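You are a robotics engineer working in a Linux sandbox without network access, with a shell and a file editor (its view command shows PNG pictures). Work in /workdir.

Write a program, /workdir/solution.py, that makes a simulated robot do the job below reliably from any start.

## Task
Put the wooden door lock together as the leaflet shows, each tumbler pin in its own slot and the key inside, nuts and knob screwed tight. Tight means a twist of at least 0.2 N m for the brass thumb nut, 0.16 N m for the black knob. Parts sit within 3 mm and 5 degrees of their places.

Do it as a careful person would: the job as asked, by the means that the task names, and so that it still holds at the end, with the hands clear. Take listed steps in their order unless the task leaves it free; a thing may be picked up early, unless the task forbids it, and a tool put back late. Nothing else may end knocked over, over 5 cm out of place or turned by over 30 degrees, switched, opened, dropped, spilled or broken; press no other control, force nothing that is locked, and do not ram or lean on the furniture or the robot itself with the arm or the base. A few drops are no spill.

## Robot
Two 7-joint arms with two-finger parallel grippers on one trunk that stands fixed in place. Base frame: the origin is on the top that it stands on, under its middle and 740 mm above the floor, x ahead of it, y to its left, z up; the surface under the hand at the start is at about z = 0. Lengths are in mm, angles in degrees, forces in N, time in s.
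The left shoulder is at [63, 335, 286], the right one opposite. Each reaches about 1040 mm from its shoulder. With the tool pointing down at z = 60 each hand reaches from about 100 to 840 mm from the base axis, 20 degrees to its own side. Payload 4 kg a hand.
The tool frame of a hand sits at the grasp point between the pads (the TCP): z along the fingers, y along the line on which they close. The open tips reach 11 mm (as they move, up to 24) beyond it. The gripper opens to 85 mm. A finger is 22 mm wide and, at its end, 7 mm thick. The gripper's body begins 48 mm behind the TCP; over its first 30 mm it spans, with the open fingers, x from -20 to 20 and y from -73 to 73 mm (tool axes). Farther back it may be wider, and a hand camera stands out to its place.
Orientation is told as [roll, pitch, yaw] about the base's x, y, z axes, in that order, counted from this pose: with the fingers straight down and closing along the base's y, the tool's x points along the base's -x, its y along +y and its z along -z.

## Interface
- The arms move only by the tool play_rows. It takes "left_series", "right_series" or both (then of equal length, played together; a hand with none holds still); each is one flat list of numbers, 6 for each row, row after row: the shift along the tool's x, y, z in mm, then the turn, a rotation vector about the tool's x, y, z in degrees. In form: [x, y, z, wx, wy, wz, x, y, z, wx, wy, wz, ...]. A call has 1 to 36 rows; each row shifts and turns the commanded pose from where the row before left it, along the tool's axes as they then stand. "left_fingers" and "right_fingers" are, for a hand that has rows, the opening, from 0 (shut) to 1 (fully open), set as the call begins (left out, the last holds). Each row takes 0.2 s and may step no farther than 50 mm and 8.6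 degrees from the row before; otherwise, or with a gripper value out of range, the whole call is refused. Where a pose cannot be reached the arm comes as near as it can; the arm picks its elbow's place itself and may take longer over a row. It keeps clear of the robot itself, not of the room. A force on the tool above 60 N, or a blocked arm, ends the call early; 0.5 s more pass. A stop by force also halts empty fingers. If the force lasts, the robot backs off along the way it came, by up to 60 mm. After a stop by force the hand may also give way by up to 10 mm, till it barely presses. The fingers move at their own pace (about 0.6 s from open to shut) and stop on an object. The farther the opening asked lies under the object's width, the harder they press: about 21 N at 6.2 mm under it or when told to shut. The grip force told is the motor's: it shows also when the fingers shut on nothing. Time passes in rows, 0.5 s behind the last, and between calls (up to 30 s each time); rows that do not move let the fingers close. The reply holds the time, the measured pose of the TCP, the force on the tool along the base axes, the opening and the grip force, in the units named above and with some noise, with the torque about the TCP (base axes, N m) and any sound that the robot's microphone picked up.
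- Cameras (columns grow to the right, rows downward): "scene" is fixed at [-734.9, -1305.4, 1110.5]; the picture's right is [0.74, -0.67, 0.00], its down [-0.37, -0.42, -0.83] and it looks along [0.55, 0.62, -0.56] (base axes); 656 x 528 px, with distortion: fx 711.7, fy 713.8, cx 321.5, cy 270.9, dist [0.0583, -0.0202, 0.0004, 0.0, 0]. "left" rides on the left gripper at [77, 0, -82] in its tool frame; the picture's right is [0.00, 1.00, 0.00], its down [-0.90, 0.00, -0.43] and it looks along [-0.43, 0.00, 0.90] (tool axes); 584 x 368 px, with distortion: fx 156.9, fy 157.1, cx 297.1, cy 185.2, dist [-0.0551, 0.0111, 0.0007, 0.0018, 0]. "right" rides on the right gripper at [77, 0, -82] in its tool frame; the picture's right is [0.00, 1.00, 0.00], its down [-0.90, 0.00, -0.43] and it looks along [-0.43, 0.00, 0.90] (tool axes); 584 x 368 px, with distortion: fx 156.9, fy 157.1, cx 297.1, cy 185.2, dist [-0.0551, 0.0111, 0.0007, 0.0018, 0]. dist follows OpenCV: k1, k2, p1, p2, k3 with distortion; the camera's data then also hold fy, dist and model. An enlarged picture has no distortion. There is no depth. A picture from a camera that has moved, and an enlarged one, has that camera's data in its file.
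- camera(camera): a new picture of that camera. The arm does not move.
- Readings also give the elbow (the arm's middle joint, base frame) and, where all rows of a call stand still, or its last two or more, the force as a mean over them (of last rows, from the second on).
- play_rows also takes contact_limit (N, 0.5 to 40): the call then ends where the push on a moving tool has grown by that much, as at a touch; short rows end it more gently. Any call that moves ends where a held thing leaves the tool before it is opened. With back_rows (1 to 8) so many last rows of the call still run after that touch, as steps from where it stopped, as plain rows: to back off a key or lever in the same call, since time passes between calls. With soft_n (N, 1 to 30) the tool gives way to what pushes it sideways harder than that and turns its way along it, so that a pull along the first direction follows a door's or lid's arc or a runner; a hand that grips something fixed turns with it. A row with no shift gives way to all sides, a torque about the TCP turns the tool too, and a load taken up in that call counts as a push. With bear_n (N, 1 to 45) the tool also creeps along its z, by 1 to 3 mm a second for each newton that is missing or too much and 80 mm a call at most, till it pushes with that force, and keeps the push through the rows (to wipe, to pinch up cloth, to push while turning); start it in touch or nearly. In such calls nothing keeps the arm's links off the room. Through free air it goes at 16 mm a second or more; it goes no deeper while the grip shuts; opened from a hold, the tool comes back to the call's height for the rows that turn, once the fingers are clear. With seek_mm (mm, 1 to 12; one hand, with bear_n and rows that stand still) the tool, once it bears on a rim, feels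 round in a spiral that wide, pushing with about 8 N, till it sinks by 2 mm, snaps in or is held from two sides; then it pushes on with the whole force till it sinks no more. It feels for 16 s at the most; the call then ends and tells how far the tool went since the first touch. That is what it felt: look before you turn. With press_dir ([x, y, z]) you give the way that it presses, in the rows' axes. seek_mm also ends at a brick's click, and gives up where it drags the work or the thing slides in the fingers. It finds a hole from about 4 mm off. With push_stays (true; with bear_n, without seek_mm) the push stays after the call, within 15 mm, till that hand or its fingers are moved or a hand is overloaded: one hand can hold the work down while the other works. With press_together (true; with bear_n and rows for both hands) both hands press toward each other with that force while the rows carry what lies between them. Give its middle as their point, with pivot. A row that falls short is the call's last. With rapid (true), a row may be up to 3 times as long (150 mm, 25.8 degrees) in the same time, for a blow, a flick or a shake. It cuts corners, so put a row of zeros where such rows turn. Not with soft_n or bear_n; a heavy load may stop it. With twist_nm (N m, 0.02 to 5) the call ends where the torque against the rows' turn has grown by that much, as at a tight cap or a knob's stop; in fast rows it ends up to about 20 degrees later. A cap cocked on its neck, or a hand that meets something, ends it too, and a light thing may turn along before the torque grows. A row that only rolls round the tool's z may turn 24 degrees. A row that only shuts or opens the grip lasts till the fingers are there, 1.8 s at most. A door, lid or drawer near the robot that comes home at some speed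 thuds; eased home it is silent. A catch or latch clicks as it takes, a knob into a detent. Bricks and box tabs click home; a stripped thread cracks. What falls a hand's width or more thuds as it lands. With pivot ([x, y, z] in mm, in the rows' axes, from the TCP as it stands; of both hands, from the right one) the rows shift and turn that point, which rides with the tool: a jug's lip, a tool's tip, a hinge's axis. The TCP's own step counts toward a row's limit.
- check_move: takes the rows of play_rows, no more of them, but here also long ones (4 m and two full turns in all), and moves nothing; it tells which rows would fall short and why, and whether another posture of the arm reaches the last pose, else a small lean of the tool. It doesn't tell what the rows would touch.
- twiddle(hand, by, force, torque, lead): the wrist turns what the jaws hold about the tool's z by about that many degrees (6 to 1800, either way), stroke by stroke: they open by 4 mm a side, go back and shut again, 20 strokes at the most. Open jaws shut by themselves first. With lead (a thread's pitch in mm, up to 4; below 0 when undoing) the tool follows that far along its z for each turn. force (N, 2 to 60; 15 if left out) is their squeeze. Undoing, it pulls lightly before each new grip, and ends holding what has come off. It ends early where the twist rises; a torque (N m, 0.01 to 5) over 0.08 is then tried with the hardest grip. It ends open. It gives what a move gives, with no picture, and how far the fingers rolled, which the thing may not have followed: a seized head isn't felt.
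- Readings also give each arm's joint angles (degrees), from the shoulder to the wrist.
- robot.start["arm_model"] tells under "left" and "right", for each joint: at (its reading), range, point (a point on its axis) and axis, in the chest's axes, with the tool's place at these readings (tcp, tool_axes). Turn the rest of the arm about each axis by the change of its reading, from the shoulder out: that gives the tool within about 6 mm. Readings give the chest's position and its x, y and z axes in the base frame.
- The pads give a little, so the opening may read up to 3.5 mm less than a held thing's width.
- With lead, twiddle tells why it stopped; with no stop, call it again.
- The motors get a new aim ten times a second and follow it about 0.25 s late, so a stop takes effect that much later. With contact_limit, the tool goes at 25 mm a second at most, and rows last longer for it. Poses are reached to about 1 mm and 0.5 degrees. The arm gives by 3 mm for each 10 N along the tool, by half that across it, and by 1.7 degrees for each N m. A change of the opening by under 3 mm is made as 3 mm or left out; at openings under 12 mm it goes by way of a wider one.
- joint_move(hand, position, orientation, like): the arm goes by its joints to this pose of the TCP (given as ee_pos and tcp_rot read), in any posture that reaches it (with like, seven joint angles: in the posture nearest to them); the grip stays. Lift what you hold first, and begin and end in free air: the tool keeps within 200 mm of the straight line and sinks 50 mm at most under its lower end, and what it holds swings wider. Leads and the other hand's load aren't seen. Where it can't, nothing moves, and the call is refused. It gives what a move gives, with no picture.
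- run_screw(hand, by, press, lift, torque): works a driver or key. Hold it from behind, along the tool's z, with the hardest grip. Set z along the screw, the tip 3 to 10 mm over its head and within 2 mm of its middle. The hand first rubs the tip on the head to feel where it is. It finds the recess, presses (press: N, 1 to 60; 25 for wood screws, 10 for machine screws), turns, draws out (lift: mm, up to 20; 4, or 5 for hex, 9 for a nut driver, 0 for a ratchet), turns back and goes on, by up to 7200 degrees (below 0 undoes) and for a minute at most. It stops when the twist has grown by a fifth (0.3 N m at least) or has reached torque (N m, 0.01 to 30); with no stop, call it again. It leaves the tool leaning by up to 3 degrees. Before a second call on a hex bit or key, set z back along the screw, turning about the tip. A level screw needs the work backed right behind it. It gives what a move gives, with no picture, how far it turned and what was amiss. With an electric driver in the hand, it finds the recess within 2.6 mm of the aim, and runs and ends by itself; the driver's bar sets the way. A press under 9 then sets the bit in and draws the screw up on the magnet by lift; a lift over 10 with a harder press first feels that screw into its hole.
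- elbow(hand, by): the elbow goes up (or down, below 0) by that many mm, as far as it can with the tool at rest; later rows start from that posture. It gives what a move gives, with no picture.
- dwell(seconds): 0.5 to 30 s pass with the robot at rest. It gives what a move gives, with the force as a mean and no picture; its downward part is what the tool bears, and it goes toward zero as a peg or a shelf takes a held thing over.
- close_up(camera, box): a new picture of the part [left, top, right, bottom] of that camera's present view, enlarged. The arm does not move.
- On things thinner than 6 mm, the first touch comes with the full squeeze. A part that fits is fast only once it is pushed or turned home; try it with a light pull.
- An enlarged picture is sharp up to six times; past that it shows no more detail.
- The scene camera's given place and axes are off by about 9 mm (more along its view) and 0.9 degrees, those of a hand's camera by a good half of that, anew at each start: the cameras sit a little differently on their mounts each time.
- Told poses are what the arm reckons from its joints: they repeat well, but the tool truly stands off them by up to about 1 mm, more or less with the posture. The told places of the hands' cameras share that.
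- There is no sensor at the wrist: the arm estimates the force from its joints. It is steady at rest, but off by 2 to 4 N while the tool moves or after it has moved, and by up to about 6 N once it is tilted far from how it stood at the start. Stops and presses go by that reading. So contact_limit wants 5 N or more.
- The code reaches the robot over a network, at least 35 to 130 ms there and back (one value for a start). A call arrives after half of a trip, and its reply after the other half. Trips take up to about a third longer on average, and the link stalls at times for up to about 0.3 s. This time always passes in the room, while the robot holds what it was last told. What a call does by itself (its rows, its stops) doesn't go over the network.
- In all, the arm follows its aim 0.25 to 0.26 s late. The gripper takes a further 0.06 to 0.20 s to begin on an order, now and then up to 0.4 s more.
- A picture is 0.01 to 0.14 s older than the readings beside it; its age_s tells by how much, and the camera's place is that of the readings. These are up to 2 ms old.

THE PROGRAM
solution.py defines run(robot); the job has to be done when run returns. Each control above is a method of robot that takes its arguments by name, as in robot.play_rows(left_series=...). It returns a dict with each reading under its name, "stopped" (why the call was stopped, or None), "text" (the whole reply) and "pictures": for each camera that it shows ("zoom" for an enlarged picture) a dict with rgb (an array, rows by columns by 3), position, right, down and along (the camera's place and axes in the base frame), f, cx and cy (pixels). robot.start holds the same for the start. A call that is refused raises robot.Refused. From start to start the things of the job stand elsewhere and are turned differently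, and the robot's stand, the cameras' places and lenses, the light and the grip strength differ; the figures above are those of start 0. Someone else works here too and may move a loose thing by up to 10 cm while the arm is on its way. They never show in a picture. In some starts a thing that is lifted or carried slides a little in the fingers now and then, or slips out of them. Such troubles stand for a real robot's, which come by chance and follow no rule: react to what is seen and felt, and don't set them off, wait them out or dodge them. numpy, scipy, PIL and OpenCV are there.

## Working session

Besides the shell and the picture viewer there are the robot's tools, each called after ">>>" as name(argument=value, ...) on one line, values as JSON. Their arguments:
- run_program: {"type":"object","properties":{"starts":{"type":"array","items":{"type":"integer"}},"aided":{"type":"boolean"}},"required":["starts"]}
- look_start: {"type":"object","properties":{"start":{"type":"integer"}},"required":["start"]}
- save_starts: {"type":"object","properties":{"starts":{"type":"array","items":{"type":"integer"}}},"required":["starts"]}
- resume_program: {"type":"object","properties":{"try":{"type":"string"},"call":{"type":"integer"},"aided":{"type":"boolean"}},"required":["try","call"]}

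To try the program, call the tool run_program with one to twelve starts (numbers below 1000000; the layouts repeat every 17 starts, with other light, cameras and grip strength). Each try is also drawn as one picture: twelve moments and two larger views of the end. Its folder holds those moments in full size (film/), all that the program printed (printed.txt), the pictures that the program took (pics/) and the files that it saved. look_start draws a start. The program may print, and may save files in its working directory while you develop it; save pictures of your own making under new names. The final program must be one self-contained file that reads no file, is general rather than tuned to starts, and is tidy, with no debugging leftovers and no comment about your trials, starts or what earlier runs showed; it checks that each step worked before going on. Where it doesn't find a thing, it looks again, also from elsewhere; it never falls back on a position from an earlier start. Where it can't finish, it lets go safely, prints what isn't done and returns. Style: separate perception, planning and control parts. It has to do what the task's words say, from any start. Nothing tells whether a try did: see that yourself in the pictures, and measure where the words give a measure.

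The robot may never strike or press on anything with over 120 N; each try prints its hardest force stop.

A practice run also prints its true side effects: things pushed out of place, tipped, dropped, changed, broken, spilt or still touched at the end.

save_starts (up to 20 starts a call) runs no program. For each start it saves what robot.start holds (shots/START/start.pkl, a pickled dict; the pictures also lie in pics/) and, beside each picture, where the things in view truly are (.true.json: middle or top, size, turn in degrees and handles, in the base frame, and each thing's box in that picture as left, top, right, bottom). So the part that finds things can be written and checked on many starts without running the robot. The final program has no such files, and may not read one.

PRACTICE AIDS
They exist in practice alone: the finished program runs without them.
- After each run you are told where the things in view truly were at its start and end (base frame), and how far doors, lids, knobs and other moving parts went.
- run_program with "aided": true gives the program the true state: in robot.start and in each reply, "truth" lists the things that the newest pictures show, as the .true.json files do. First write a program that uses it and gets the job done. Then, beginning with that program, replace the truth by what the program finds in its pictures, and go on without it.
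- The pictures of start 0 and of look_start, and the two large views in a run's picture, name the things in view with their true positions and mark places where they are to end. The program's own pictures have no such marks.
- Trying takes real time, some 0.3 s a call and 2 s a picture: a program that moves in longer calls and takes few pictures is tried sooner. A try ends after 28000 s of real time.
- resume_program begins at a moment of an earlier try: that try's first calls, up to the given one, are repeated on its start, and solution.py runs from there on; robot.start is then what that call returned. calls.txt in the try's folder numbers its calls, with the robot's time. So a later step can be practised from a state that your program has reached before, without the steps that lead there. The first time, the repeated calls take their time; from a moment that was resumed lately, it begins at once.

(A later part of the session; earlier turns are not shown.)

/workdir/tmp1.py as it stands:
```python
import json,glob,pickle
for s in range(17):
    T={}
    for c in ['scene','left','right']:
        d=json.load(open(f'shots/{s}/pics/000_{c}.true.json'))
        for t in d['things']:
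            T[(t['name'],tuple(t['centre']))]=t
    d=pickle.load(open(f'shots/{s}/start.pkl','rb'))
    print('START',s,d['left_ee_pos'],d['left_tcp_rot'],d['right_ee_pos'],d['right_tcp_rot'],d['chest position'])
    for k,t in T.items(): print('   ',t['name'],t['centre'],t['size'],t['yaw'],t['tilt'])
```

View /workdir/pics/m_scene0.png

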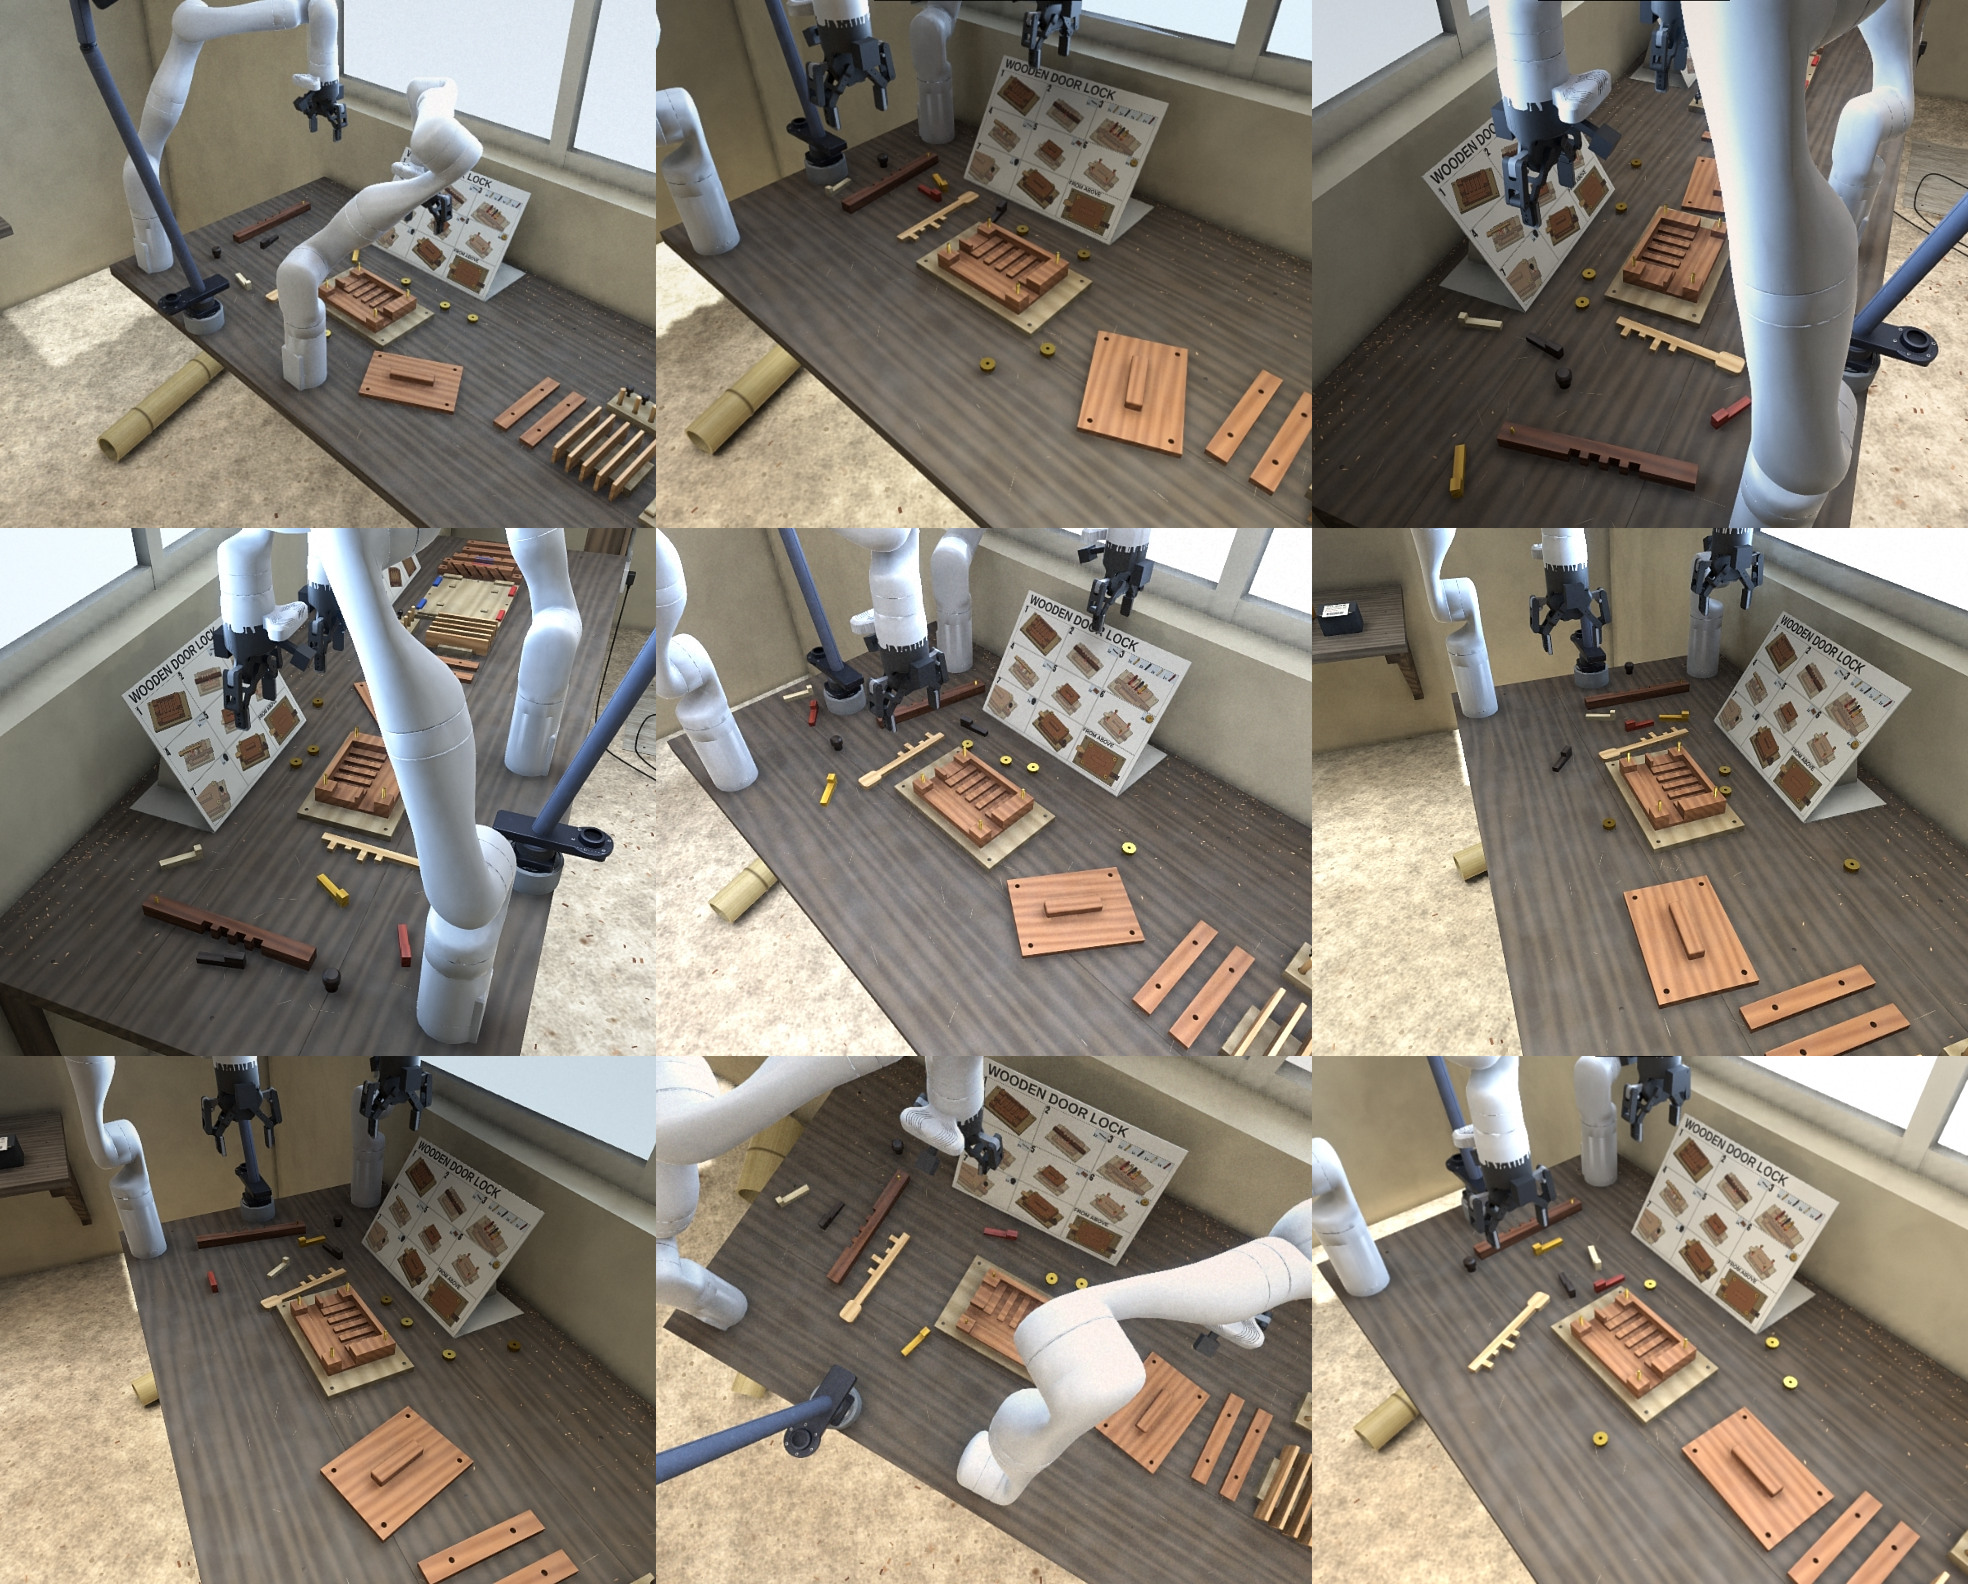

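View /workdir/pics/m_scene1.png

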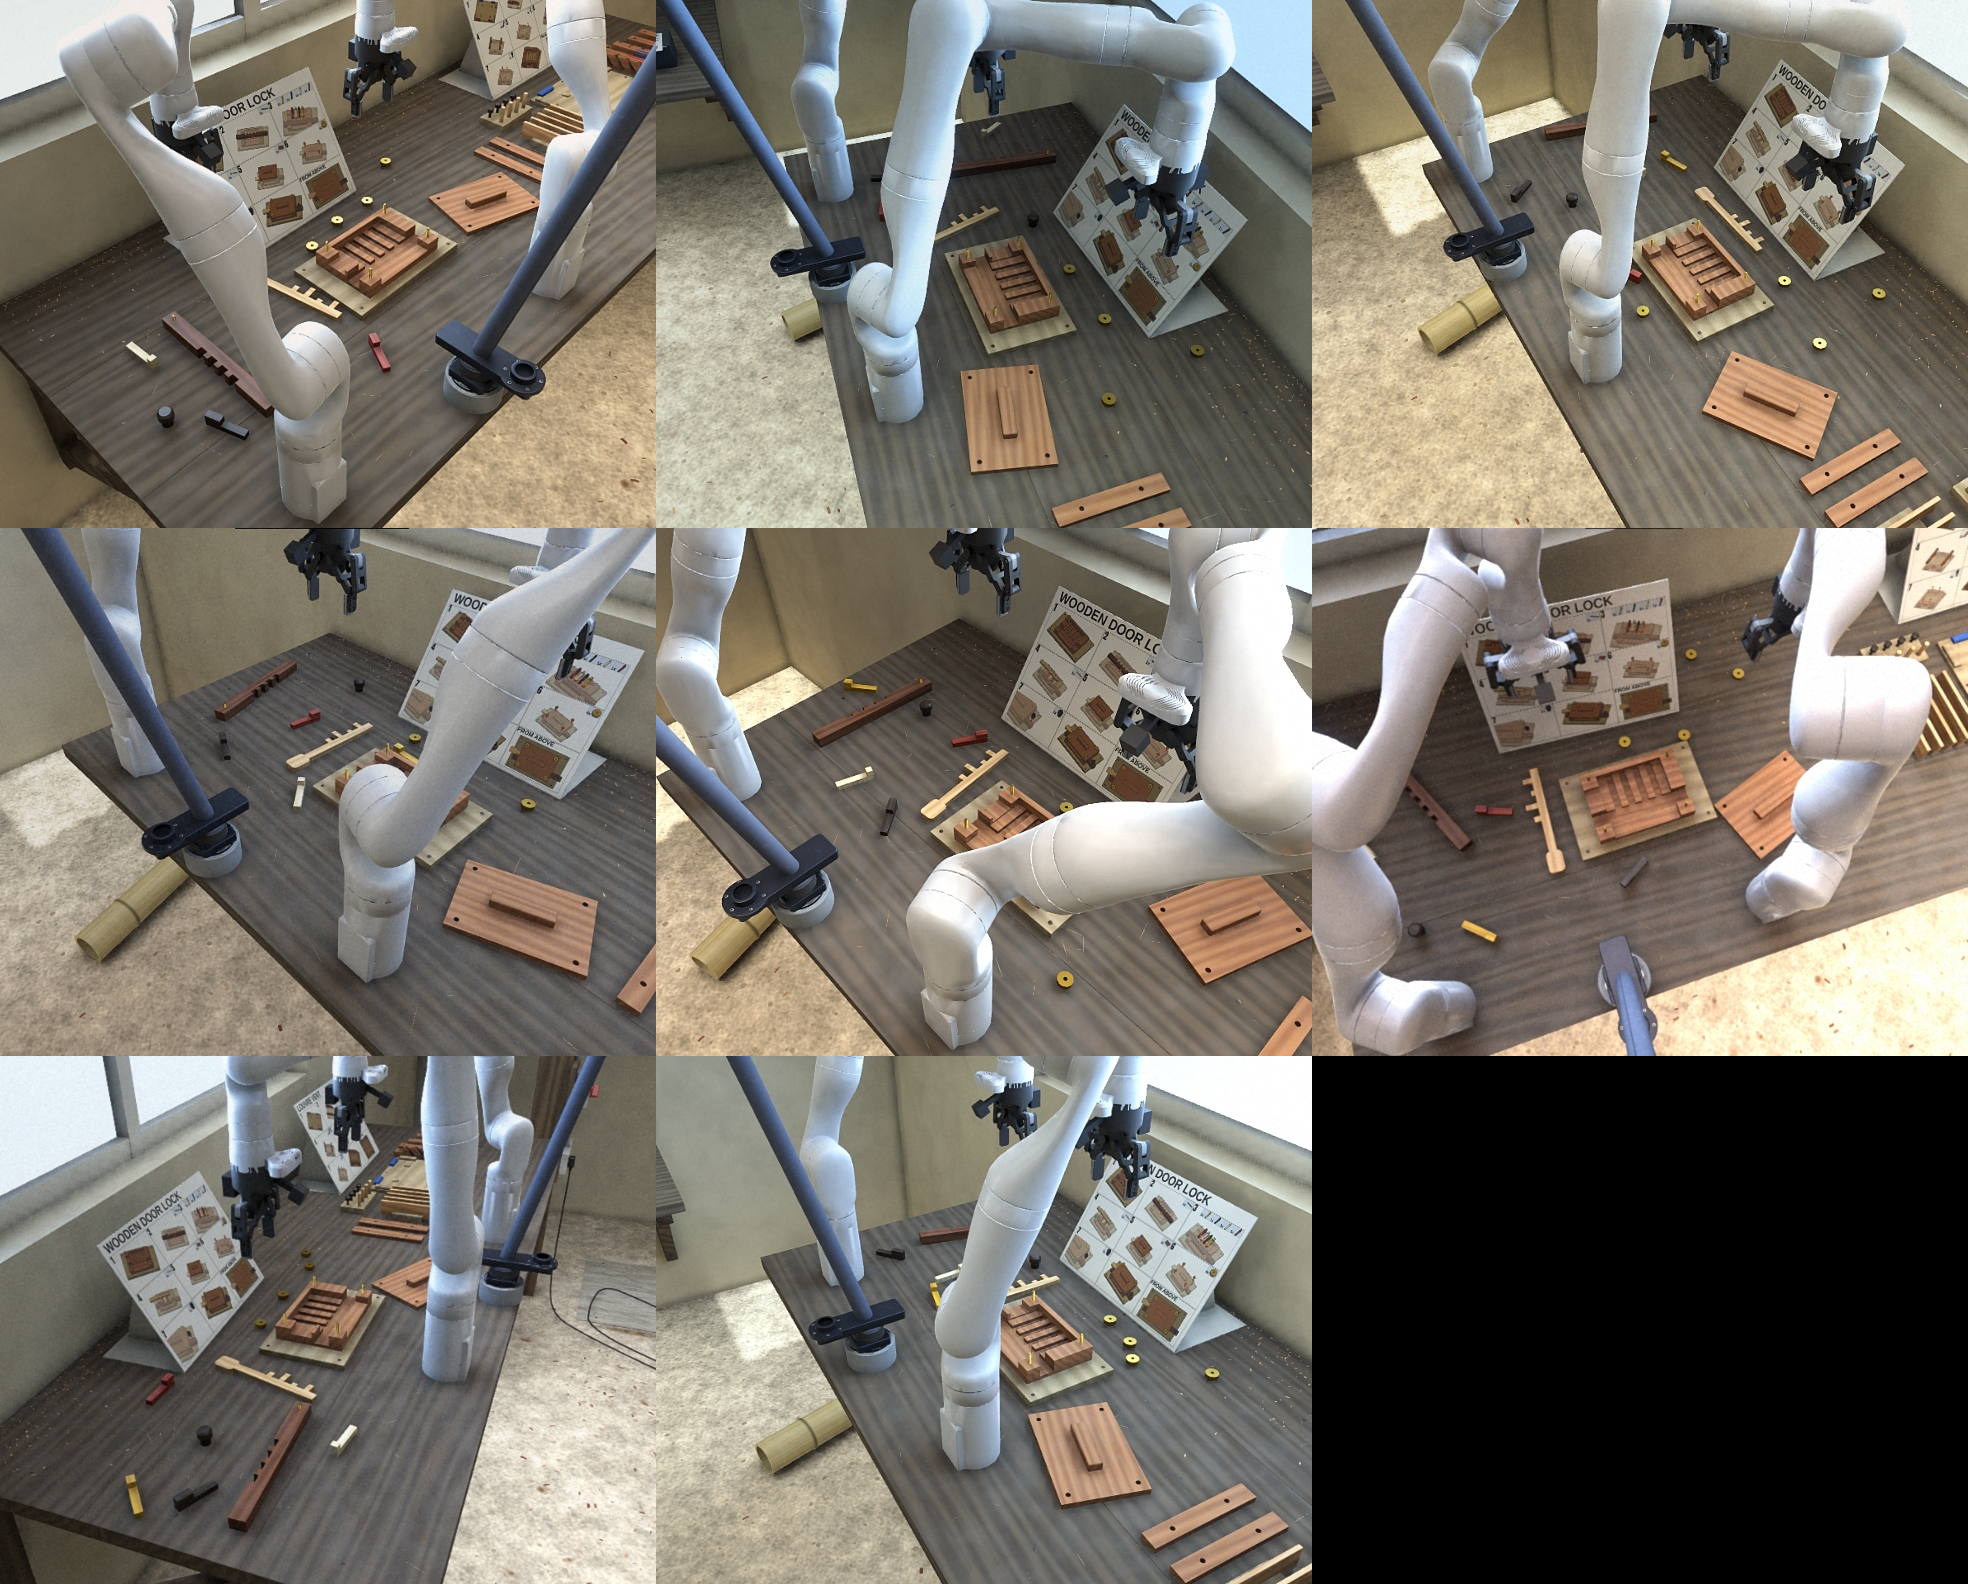

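```bash
cd /workdir; python3 tmp1.py | sed -e 's/\.0//g' | awk '/START 9/{f=1} f' | cut -c1-110
```

```text
START 9 [514.5, 175, 267.4] [0, 0, 0] [477.3, -260.5, 270.9] [0, 0, -0.1] [-0, -0.1, 285.8]
    notched sliding bar [360, 271, 18] [300, 30, 35] -1 0
    red tumbler pin [167, 54, 12] [14, 76, 24] -117 0
    cream tumbler pin [475, 355, 12] [14, 76, 24] 94 0
    black tumbler pin [241, 347, 12] [14, 76, 24] -71 0
    yellow tumbler pin [331, 192, 12] [14, 76, 24] 107 0
    toothed wooden key [403, 48, 6] [239, 52, 12] -170 0
    lock front board [302, -462, 15] [210, 150, 29] 73 0
    brass thumb nut [575, -429, 7] [26, 26, 14] -132 0
    brass thumb nut [496, -275, 7] [26, 26, 14] 27 0
    brass thumb nut [470, -73, 7] [26, 26, 14] -99 0
    brass thumb nut [494, -175, 7] [26, 26, 14] 33 0
    black knob [323, 409, 16] [28, 28, 32] -80 0
    lock leaflet [641, -85, 133] [420, 193, 265] -89 0
START 10 [369.5, 71.3, 350.2] [-0.1, -0.2, 0] [486, -395.4, 357.5] [-0.1, -0.1, 0.1] [-0.1, 0, 285.9]
    notched sliding bar [484, 288, 18] [300, 30, 35] -5 0
    red tumbler pin [155, 214, 12] [14, 76, 24] 167 0
    cream tumbler pin [518, 450, 12] [14, 76, 24] 124 0
    black tumbler pin [192, 333, 12] [14, 76, 24] -108 0
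    yellow tumbler pin [336, 410, 12] [14, 76, 24] -156 0
    toothed wooden key [302, 97, 6] [239, 52, 12] 16 0
    lock front board [237, -427, 15] [210, 150, 29] -103 0
    brass thumb nut [498, -124, 7] [26, 26, 14] 142 0
    brass thumb nut [507, -279, 7] [26, 26, 14] 156 0
    brass thumb nut [428, -457, 7] [26, 26, 14] -42 0
    brass thumb nut [642, -410, 7] [26, 26, 14] -123 0
    black knob [482, 51, 16] [28, 28, 32] 31 0
    lock leaflet [654, -131, 133] [420, 193, 265] -86 0
    cover bead [345, -631, 6] [200, 32, 12] 0 0
START 11 [458.2, -33.6, 376.9] [0, 0, 0] [421.1, -464.8, 371.9] [0, -0.1, 0.1] [-0.1, 0.1, 285.8]
    notched sliding bar [419, 335, 18] [300, 30, 35] -13 0
    red tumbler pin [218, -156, 12] [14, 76, 24] -153 0
    cream tumbler pin [386, 101, 12] [14, 76, 24] -67 0
    black tumbler pin [131, 201, 12] [14, 76, 24] 126 0
    yellow tumbler pin [506, 110, 12] [14, 76, 24] 18 0
    toothed wooden key [518, -124, 6] [239, 52, 12] -89 0
    lock front board [294, -569, 15] [210, 150, 29] 124 0
    brass thumb nut [196, -269, 7] [26, 26, 14] -143 0
    brass thumb nut [500, -345, 7] [26, 26, 14] -16 0
    brass thumb nut [459, -510, 7] [26, 26, 14] 25 0
    brass thumb nut [650, -470, 7] [26, 26, 14] 167 0
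    black knob [218, 102, 16] [28, 28, 32] 177 0
    lock leaflet [670, -166, 133] [420, 193, 265] -93 0
START 12 [367.5, 77.1, 340.2] [-0.1, 0.1, -0.1] [518.4, -258.1, 286.4] [0, -0.1, 0.1] [-0.1, -0, 285.8]
    notched sliding bar [418, 392, 18] [300, 30, 35] -166 0
    red tumbler pin [408, 205, 12] [14, 76, 24] -101 0
    cream tumbler pin [218, 13, 12] [14, 76, 24] -49 0
    black tumbler pin [208, 250, 12] [14, 76, 24] -28 0
    yellow tumbler pin [470, -58, 12] [14, 76, 24] -4 0
    toothed wooden key [385, 99, 6] [239, 52, 12] -4 0
    lock front board [279, -448, 15] [210, 150, 29] -69 0
    brass thumb nut [534, -24, 7] [26, 26, 14] 7 0
    brass thumb nut [528, -138, 7] [26, 26, 14] -69 0
    brass thumb nut [516, -318, 7] [26, 26, 14] -25 0
    brass thumb nut [159, -228, 7] [26, 26, 14] -78 0
    black knob [610, 221, 16] [28, 28, 32] -106 0
    lock leaflet [679, -141, 133] [420, 193, 265] -91 0
START 13 [458.7, 31.5, 376.8] [0, 0, 0] [395.7, -372.9, 318.5] [-0.1, 0, 0] [0.1, -0.1, 285.9]
    notched sliding bar [393, 312, 18] [300, 30, 35] -3 0
    red tumbler pin [480, 97, 12] [14, 76, 24] -120 0
    cream tumbler pin [233, 173, 12] [14, 76, 24] -108 0
    black tumbler pin [219, 45, 12] [14, 76, 24] -54 0
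    yellow tumbler pin [422, 404, 12] [14, 76, 24] 36 0
    toothed wooden key [389, 17, 6] [239, 52, 12] 4 0
    lock front board [482, -523, 15] [210, 150, 29] -20 0
    brass thumb nut [488, -280, 7] [26, 26, 14] -88 0
    brass thumb nut [478, -177, 7] [26, 26, 14] -43 0
    brass thumb nut [209, -406, 7] [26, 26, 14] -38 0
    brass thumb nut [480, -354, 7] [26, 26, 14] 39 0
    black knob [476, 234, 16] [28, 28, 32] -91 0
    lock leaflet [665, -114, 133] [420, 193, 265] -93 0
    cover bead [345, -681, 6] [200, 32, 12] 0 0
START 14 [459.3, -18.3, 376.4] [0, 0, -0.1] [419.9, -419.9, 336.6] [-0.1, 0, 0] [-0, -0.1, 285.7]
    notched sliding bar [492, 299, 18] [300, 30, 35] 26 0
    red tumbler pin [416, 160, 12] [14, 76, 24] -20 0
    cream tumbler pin [421, 436, 12] [14, 76, 24] 118 0
    black tumbler pin [195, -84, 12] [14, 76, 24] 31 0
    yellow tumbler pin [180, 247, 12] [14, 76, 24] 138 0
    toothed wooden key [365, 70, 6] [239, 52, 12] -2 0
    lock front board [243, -417, 15] [210, 150, 29] 110 0
    brass thumb nut [481, -156, 7] [26, 26, 14] -147 0
    brass thumb nut [454, -289, 7] [26, 26, 14] 37 0
    brass thumb nut [562, -463, 7] [26, 26, 14] 169 0
    brass thumb nut [647, -376, 7] [26, 26, 14] -1 0
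    black knob [220, 362, 16] [28, 28, 32] -60 0
    lock leaflet [628, -98, 133] [420, 193, 265] -94 0
    cover bead [345, -631, 6] [200, 32, 12] 0 0
    cover bead [345, -695, 6] [200, 32, 12] 0 0
START 15 [383.9, 487.2, 305.8] [0.1, 0.1, 0] [376.3, 8.4, 338.6] [0, 0, 0] [-0, -0.1, 285.7]
    notched sliding bar [274, 706, 18] [300, 30, 35] -88 0
    red tumbler pin [564, 598, 12] [14, 76, 24] 176 0
    cream tumbler pin [180, 613, 12] [14, 76, 24] -9 0
    black tumbler pin [362, 817, 12] [14, 76, 24] -27 0
    yellow tumbler pin [452, 856, 12] [14, 76, 24] -137 0
    toothed wooden key [386, 486, 6] [239, 52, 12] 167 0
    lock front board [186, 0, 15] [210, 150, 29] -118 0
    brass thumb nut [480, 312, 7] [26, 26, 14] 110 0
    brass thumb nut [484, 176, 7] [26, 26, 14] 54 0
    brass thumb nut [479, 18, 7] [26, 26, 14] 120 0
    brass thumb nut [515, -48, 7] [26, 26, 14] -134 0
    black knob [413, 694, 16] [28, 28, 32] 115 0
    lock leaflet [656, 318, 133] [420, 193, 265] -88 0
    cover bead [345, -231, 6] [200, 32, 12] 0 0
START 16 [430.9, 160, 298.7] [0, -0.1, -0.1] [406.9, -213.9, 370.3] [0.1, -0.1, 0] [0.2, 0.1, 285.9]
    notched sliding bar [428, 344, 18] [300, 30, 35] -14 0
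    red tumbler pin [388, 188, 12] [14, 76, 24] 132 0
    cream tumbler pin [273, 191, 12] [14, 76, 24] -88 0
    black tumbler pin [189, 354, 12] [14, 76, 24] -143 0
    yellow tumbler pin [204, 120, 12] [14, 76, 24] -14 0
    toothed wooden key [364, 57, 6] [239, 52, 12] -1 0
    lock front board [222, -434, 15] [210, 150, 29] 73 0
    brass thumb nut [546, -389, 7] [26, 26, 14] -87 0
    brass thumb nut [486, -149, 7] [26, 26, 14] -160 0
    brass thumb nut [473, -232, 7] [26, 26, 14] 10 0
    brass thumb nut [443, -280, 7] [26, 26, 14] 180 0
    black knob [472, 129, 16] [28, 28, 32] -54 0
    lock leaflet [631, -89, 133] [420, 193, 265] -91 0
```

```bash
cd /workdir; cat > solution.py <<'E'
import numpy as np, pickle
from PIL import Image
def run(robot):
    s=robot.start
    print([k for k in s.keys()])
    print(dir(robot))
    for t in s.get('truth',[]): print(t)
    def cu(name,cam,box):
        r=robot.close_up(camera=cam,box=box)
        p=r['pictures']['zoom']
        print(name,p['rgb'].shape,{k:v for k,v in p.items() if k!='rgb'},r['time_s'])
        Image.fromarray(p['rgb']).save(name+'.png')
        return r
    r=cu('leaf','scene',[300,45,520,250])
    print(r['text']); print(r.keys())
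    cu('leaf_a','scene',[320,55,430,150])
    cu('leaf_b','scene',[410,80,520,175])
    cu('leaf_c','scene',[300,120,410,215])
    cu('leaf_d','scene',[390,150,500,245])
    cu('lock','scene',[255,205,440,340])
E
```

```text
(no output)
```

>>> run_program(starts=[1], aided=true)

```text
start 1: the program crashed; ended at 0 s after 1 calls; force stops 0; side effects: none; picture: runs/002_start1/film.png
truly, at the start (base frame, mm): notched sliding bar middle [162.0, 78.0, 18.0], turned 94.0 degrees; red tumbler pin middle [263.0, 105.0, 12.0], turned -95.0 degrees; cream tumbler pin middle [80.0, -24.0, 12.0], turned -169.0 degrees; black tumbler pin middle [444.0, 145.0, 12.0], turned 14.0 degrees; yellow tumbler pin middle [249.0, 154.0, 12.0], turned -114.0 degrees; toothed wooden key middle [359.0, 53.0, 6.0], turned -90.0 degrees; lock front board middle [933.0, -72.0, 15.0], turned 115.0 degrees; brass thumb nut middle [676.0, 152.0, 7.0], turned -80.0 degrees; brass thumb nut middle [527.0, 135.0, 7.0], turned -27.0 degrees; brass thumb nut middle [729.0, -200.0, 7.0], turned -138.0 degrees; brass thumb nut middle [782.0, -106.0, 7.0], turned 98.0 degrees; black knob middle [72.0, 122.0, 16.0], turned -59.0 degrees; lock leaflet middle [481.0, 313.0, 133.0], turned 1.0 degrees
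truly, at the end (base frame, mm): notched sliding bar middle [162.0, 78.0, 18.0], turned 94.0 degrees; red tumbler pin middle [263.0, 105.0, 12.0], turned -95.0 degrees; cream tumbler pin middle [80.0, -24.0, 12.0], turned -169.0 degrees; black tumbler pin middle [444.0, 145.0, 12.0], turned 14.0 degrees; yellow tumbler pin middle [249.0, 154.0, 12.0], turned -114.0 degrees; toothed wooden key middle [359.0, 53.0, 6.0], turned -90.0 degrees; lock front board middle [933.0, -72.0, 15.0], turned 115.0 degrees; brass thumb nut middle [676.0, 152.0, 7.0], turned -80.0 degrees; brass thumb nut middle [527.0, 135.0, 7.0], turned -27.0 degrees; brass thumb nut middle [729.0, -200.0, 7.0], turned -138.0 degrees; brass thumb nut middle [782.0, -106.0, 7.0], turned 98.0 degrees; black knob middle [72.0, 122.0, 16.0], turned -59.0 degrees; lock leaflet middle [481.0, 313.0, 133.0], turned 1.0 degrees
etattr__', '__sizeof__', '__static_attributes__', '__str__', '__subclasshook__', '__weakref__', '_answer', '_n', 'start']
{'name': 'notched sliding bar', 'centre': [162.0, 78.0, 18.0], 'size': [300.0, 30.0, 35.0], 'yaw': 94.0, 'tilt': 0, 'foot_top_z': [0.0, 35.0]}
{'name': 'red tumbler pin', 'centre': [263.0, 105.0, 12.0], 'size': [14.0, 76.0, 24.0], 'yaw': -95.0, 'tilt': 0, 'foot_top_z': [0.0, 24.0]}
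{'name': 'cream tumbler pin', 'centre': [80.0, -24.0, 12.0], 'size': [14.0, 76.0, 24.0], 'yaw': -169.0, 'tilt': 0, 'foot_top_z': [0.0, 24.0]}
{'name': 'black tumbler pin', 'centre': [444.0, 145.0, 12.0], 'size': [14.0, 76.0, 24.0], 'yaw': 14.0, 'tilt': 0, 'foot_top_z': [0.0, 24.0]}
{'name': 'yellow tumbler pin', 'centre': [249.0, 154.0, 12.0], 'size': [14.0, 76.0, 24.0], 'yaw': -114.0, 'tilt': 0, 'foot_top_z': [0.0, 24.0]}
{'name': 'toothed wooden key', 'centre': [359.0, 53.0, 6.0], 'size': [239.0, 52.0, 12.0], 'yaw': -90.0, 'tilt': 0, 'foot_top_z': [0.0, 12.0]}
{'name': 'lock front board', 'centre': [933.0, -72.0, 15.0], 'size': [210.0, 150.0, 29.0], 'yaw': 115.0, 'tilt': 0, 'foot_top_z': [0.0, 29.0]}
{'name': 'brass thumb nut', 'centre': [676.0, 152.0, 7.0], 'size': [26.0, 26.0, 14.0], 'yaw': -80.0, 'tilt': 0, 'foot_top_z': [0.0, 14.0]}
{'name': 'brass thumb nut', 'centre': [527.0, 135.0, 7.0], 'size': [26.0, 26.0, 14.0], 'yaw': -27.0, 'tilt': 0, 'foot_top_z': [0.0, 14.0]}
{'name': 'brass thumb nut', 'centre': [729.0, -200.0, 7.0], 'size': [26.0, 26.0, 14.0], 'yaw': -138.0, 'tilt': 0, 'foot_top_z': [0.0, 14.0]}
{'name': 'brass thumb nut', 'centre': [782.0, -106.0, 7.0], 'size': [26.0, 26.0, 14.0], 'yaw': 98.0, 'tilt': 0, 'foot_top_z': [0.0, 14.0]}
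{'name': 'black knob', 'centre': [72.0, 122.0, 16.0], 'size': [28.0, 28.0, 32.0], 'yaw': -59.0, 'tilt': 0, 'foot_top_z': [0.0, 32.0]}
{'name': 'lock leaflet', 'centre': [481.0, 313.0, 133.0], 'size': [420.0, 193.0, 265.0], 'yaw': 1.0, 'tilt': 0, 'foot_top_z': [0.0, 265.0]}
Traceback (most recent call last):
  File "solution.py", line 14, in run
    r=cu('leaf','scene',[300,45,520,250])
  File "solution.py", line 11, in cu
    print(name,p['rgb'].shape,{k:v for k,v in p.items() if k!='rgb'},r['time_s'])
                                                                     ~^^^^^^^^^^
KeyError: 'time_s'
```

```bash
cd /workdir; sed -i "s/,r\['time_s'\])/,list(r.keys()))/; /print(dir(robot))/d; /for t in s.get/d" solution.py; cat solution.py; ls runs/*
```

```text
import numpy as np, pickle
from PIL import Image
def run(robot):
    s=robot.start
    print([k for k in s.keys()])
    def cu(name,cam,box):
        r=robot.close_up(camera=cam,box=box)
        p=r['pictures']['zoom']
        print(name,p['rgb'].shape,{k:v for k,v in p.items() if k!='rgb'},list(r.keys()))
        Image.fromarray(p['rgb']).save(name+'.png')
        return r
    r=cu('leaf','scene',[300,45,520,250])
    print(r['text']); print(r.keys())
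    cu('leaf_a','scene',[320,55,430,150])
    cu('leaf_b','scene',[410,80,520,175])
    cu('leaf_c','scene',[300,120,410,215])
    cu('leaf_d','scene',[390,150,500,245])
    cu('lock','scene',[255,205,440,340])
calls.txt
film
film.png
pics
printed.txt
solution.py
```

>>> run_program(starts=[1])

```text
start 1: the program ran to its end; ended at 1 s after 6 calls; force stops 0; side effects: none; picture: runs/003_start1/film.png
truly, at the start (base frame, mm): notched sliding bar middle [162.0, 78.0, 18.0], turned 94.0 degrees; red tumbler pin middle [263.0, 105.0, 12.0], turned -95.0 degrees; cream tumbler pin middle [80.0, -24.0, 12.0], turned -169.0 degrees; black tumbler pin middle [444.0, 145.0, 12.0], turned 14.0 degrees; yellow tumbler pin middle [249.0, 154.0, 12.0], turned -114.0 degrees; toothed wooden key middle [359.0, 53.0, 6.0], turned -90.0 degrees; lock front board middle [933.0, -72.0, 15.0], turned 115.0 degrees; brass thumb nut middle [676.0, 152.0, 7.0], turned -80.0 degrees; brass thumb nut middle [527.0, 135.0, 7.0], turned -27.0 degrees; brass thumb nut middle [729.0, -200.0, 7.0], turned -138.0 degrees; brass thumb nut middle [782.0, -106.0, 7.0], turned 98.0 degrees; black knob middle [72.0, 122.0, 16.0], turned -59.0 degrees; lock leaflet middle [481.0, 313.0, 133.0], turned 1.0 degrees
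truly, at the end (base frame, mm): notched sliding bar middle [162.0, 78.0, 18.0], turned 94.0 degrees; red tumbler pin middle [263.0, 105.0, 12.0], turned -95.0 degrees; cream tumbler pin middle [80.0, -24.0, 12.0], turned -169.0 degrees; black tumbler pin middle [444.0, 145.0, 12.0], turned 14.0 degrees; yellow tumbler pin middle [249.0, 154.0, 12.0], turned -114.0 degrees; toothed wooden key middle [359.0, 53.0, 6.0], turned -90.0 degrees; lock front board middle [933.0, -72.0, 15.0], turned 115.0 degrees; brass thumb nut middle [676.0, 152.0, 7.0], turned -80.0 degrees; brass thumb nut middle [527.0, 135.0, 7.0], turned -27.0 degrees; brass thumb nut middle [729.0, -200.0, 7.0], turned -138.0 degrees; brass thumb nut middle [782.0, -106.0, 7.0], turned 98.0 degrees; black knob middle [72.0, 122.0, 16.0], turned -59.0 degrees; lock leaflet middle [481.0, 313.0, 133.0], turned 1.0 degrees
me_s', 'left_ee_pos', 'left_tcp_rot', 'left_wrist_force', 'left_ft_torque', 'left_grip_width', 'left_gripper_force', 'left_joint angles', 'left_elbow', 'right_ee_pos', 'right_tcp_rot', 'right_wrist_force', 'right_ft_torque', 'right_grip_width', 'right_gripper_force', 'right_joint angles', 'right_elbow', 'chest position', 'chest axes', 'pictures', 'arm_model']
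leaf (527, 656, 3) {'position': array([1162.7, -681.2,  753.2]), 'right': array([0.7318, 0.6815, 0.    ]), 'down': array([ 0.4335, -0.4655, -0.7716]), 'along': array([-0.5259,  0.5646, -0.6361]), 'f': 1502.9, 'cx': 99.3, 'cy': 581.2, 'age_s': 0.074} ['stopped', 'text', '2.60 times; it has an f, cx and cy of its own', 'pictures']
2.60 times; it has an f, cx and cy of its own
dict_keys(['stopped', 'text', '2.60 times; it has an f, cx and cy of its own', 'pictures'])
leaf_a (527, 656, 3) {'position': array([1162.7, -681.2,  753.2]), 'right': array([0.7318, 0.6815, 0.    ]), 'down': array([ 0.4335, -0.4655, -0.7716]), 'along': array([-0.5259,  0.5646, -0.6361]), 'f': 3252.2, 'cx': 27.8, 'cy': 1203.0, 'age_s': 0.077} ['stopped', 'text', '5.63 times; it has an f, cx and cy of its own', 'pictures']
leaf_b (527, 656, 3) {'position': array([1162.7, -681.2,  753.2]), 'right': array([0.7318, 0.6815, 0.    ]), 'down': array([ 0.4335, -0.4655, -0.7716]), 'along': array([-0.5259,  0.5646, -0.6361]), 'f': 3238.1, 'cx': -470.5, 'cy': 1059.2, 'age_s': 0.08} ['stopped', 'text', '5.61 times; it has an f, cx and cy of its own', 'pictures']
leaf_c (527, 656, 3) {'position': array([1162.7, -681.2,  753.2]), 'right': array([0.7318, 0.6815, 0.    ]), 'down': array([ 0.4335, -0.4655, -0.7716]), 'along': array([-0.5259,  0.5646, -0.6361]), 'f': 3232.6, 'cx': 140.9, 'cy': 838.5, 'age_s': 0.073} ['stopped', 'text', '5.60 times; it has an f, cx and cy of its own', 'pictures']
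leaf_d (527, 656, 3) {'position': array([1162.7, -681.2,  753.2]), 'right': array([0.7318, 0.6815, 0.    ]), 'down': array([ 0.4335, -0.4655, -0.7716]), 'along': array([-0.5259,  0.5646, -0.6361]), 'f': 3224.2, 'cx': -358.1, 'cy': 670.7, 'age_s': 0.09} ['stopped', 'text', '5.58 times; it has an f, cx and cy of its own', 'pictures']
lock (527, 656, 3) {'position': array([1162.7, -681.2,  753.2]), 'right': array([0.7318, 0.6815, 0.    ]), 'down': array([ 0.4335, -0.4655, -0.7716]), 'along': array([-0.5259,  0.5646, -0.6361]), 'f': 2052.1, 'cx': 235.9, 'cy': 258.0, 'age_s': 0.083} ['stopped', 'text', '3.55 times; it has an f, cx and cy of its own', 'pictures']
```

```bash
cd /workdir; ls -R runs/003_start1; cat runs/003_start1/calls.txt; cd runs/003_start1; python3 -c "
from PIL import Image
M=Image.new('RGB',(1312,1054))
for i,n in enumerate('abcd'):
    M.paste(Image.open(f'leaf_{n}.png').point(lambda v:min(255,int(v*1.6))),((i%2)*656,(i//2)*527))
M.save('/workdir/pics/leaf4.png')"
```

```text
runs/003_start1:
calls.txt
film
film.png
leaf.png
leaf_a.png
leaf_b.png
leaf_c.png
leaf_d.png
lock.png
pics
printed.txt
solution.py

runs/003_start1/film:
00_0s.png
01_0s.png
02_0s.png
03_0s.png
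04_0s.png
05_0s.png
06_1s.png
07_1s.png
08_1s.png
09_1s.png
10_1s.png
11_1s.png

runs/003_start1/pics:
000_left.json
000_left.png
000_right.json
000_right.png
000_scene.json
000_scene.png
001_zoom.json
001_zoom.png
002_zoom.json
002_zoom.png
003_zoom.json
003_zoom.png
004_zoom.json
004_zoom.png
005_zoom.json
005_zoom.png
006_zoom.json
006_zoom.png
1 0.1 s close_up
2 0.4 s close_up
3 0.6 s close_up
4 0.9 s close_up
5 1.1 s close_up
6 1.4 s close_up
```

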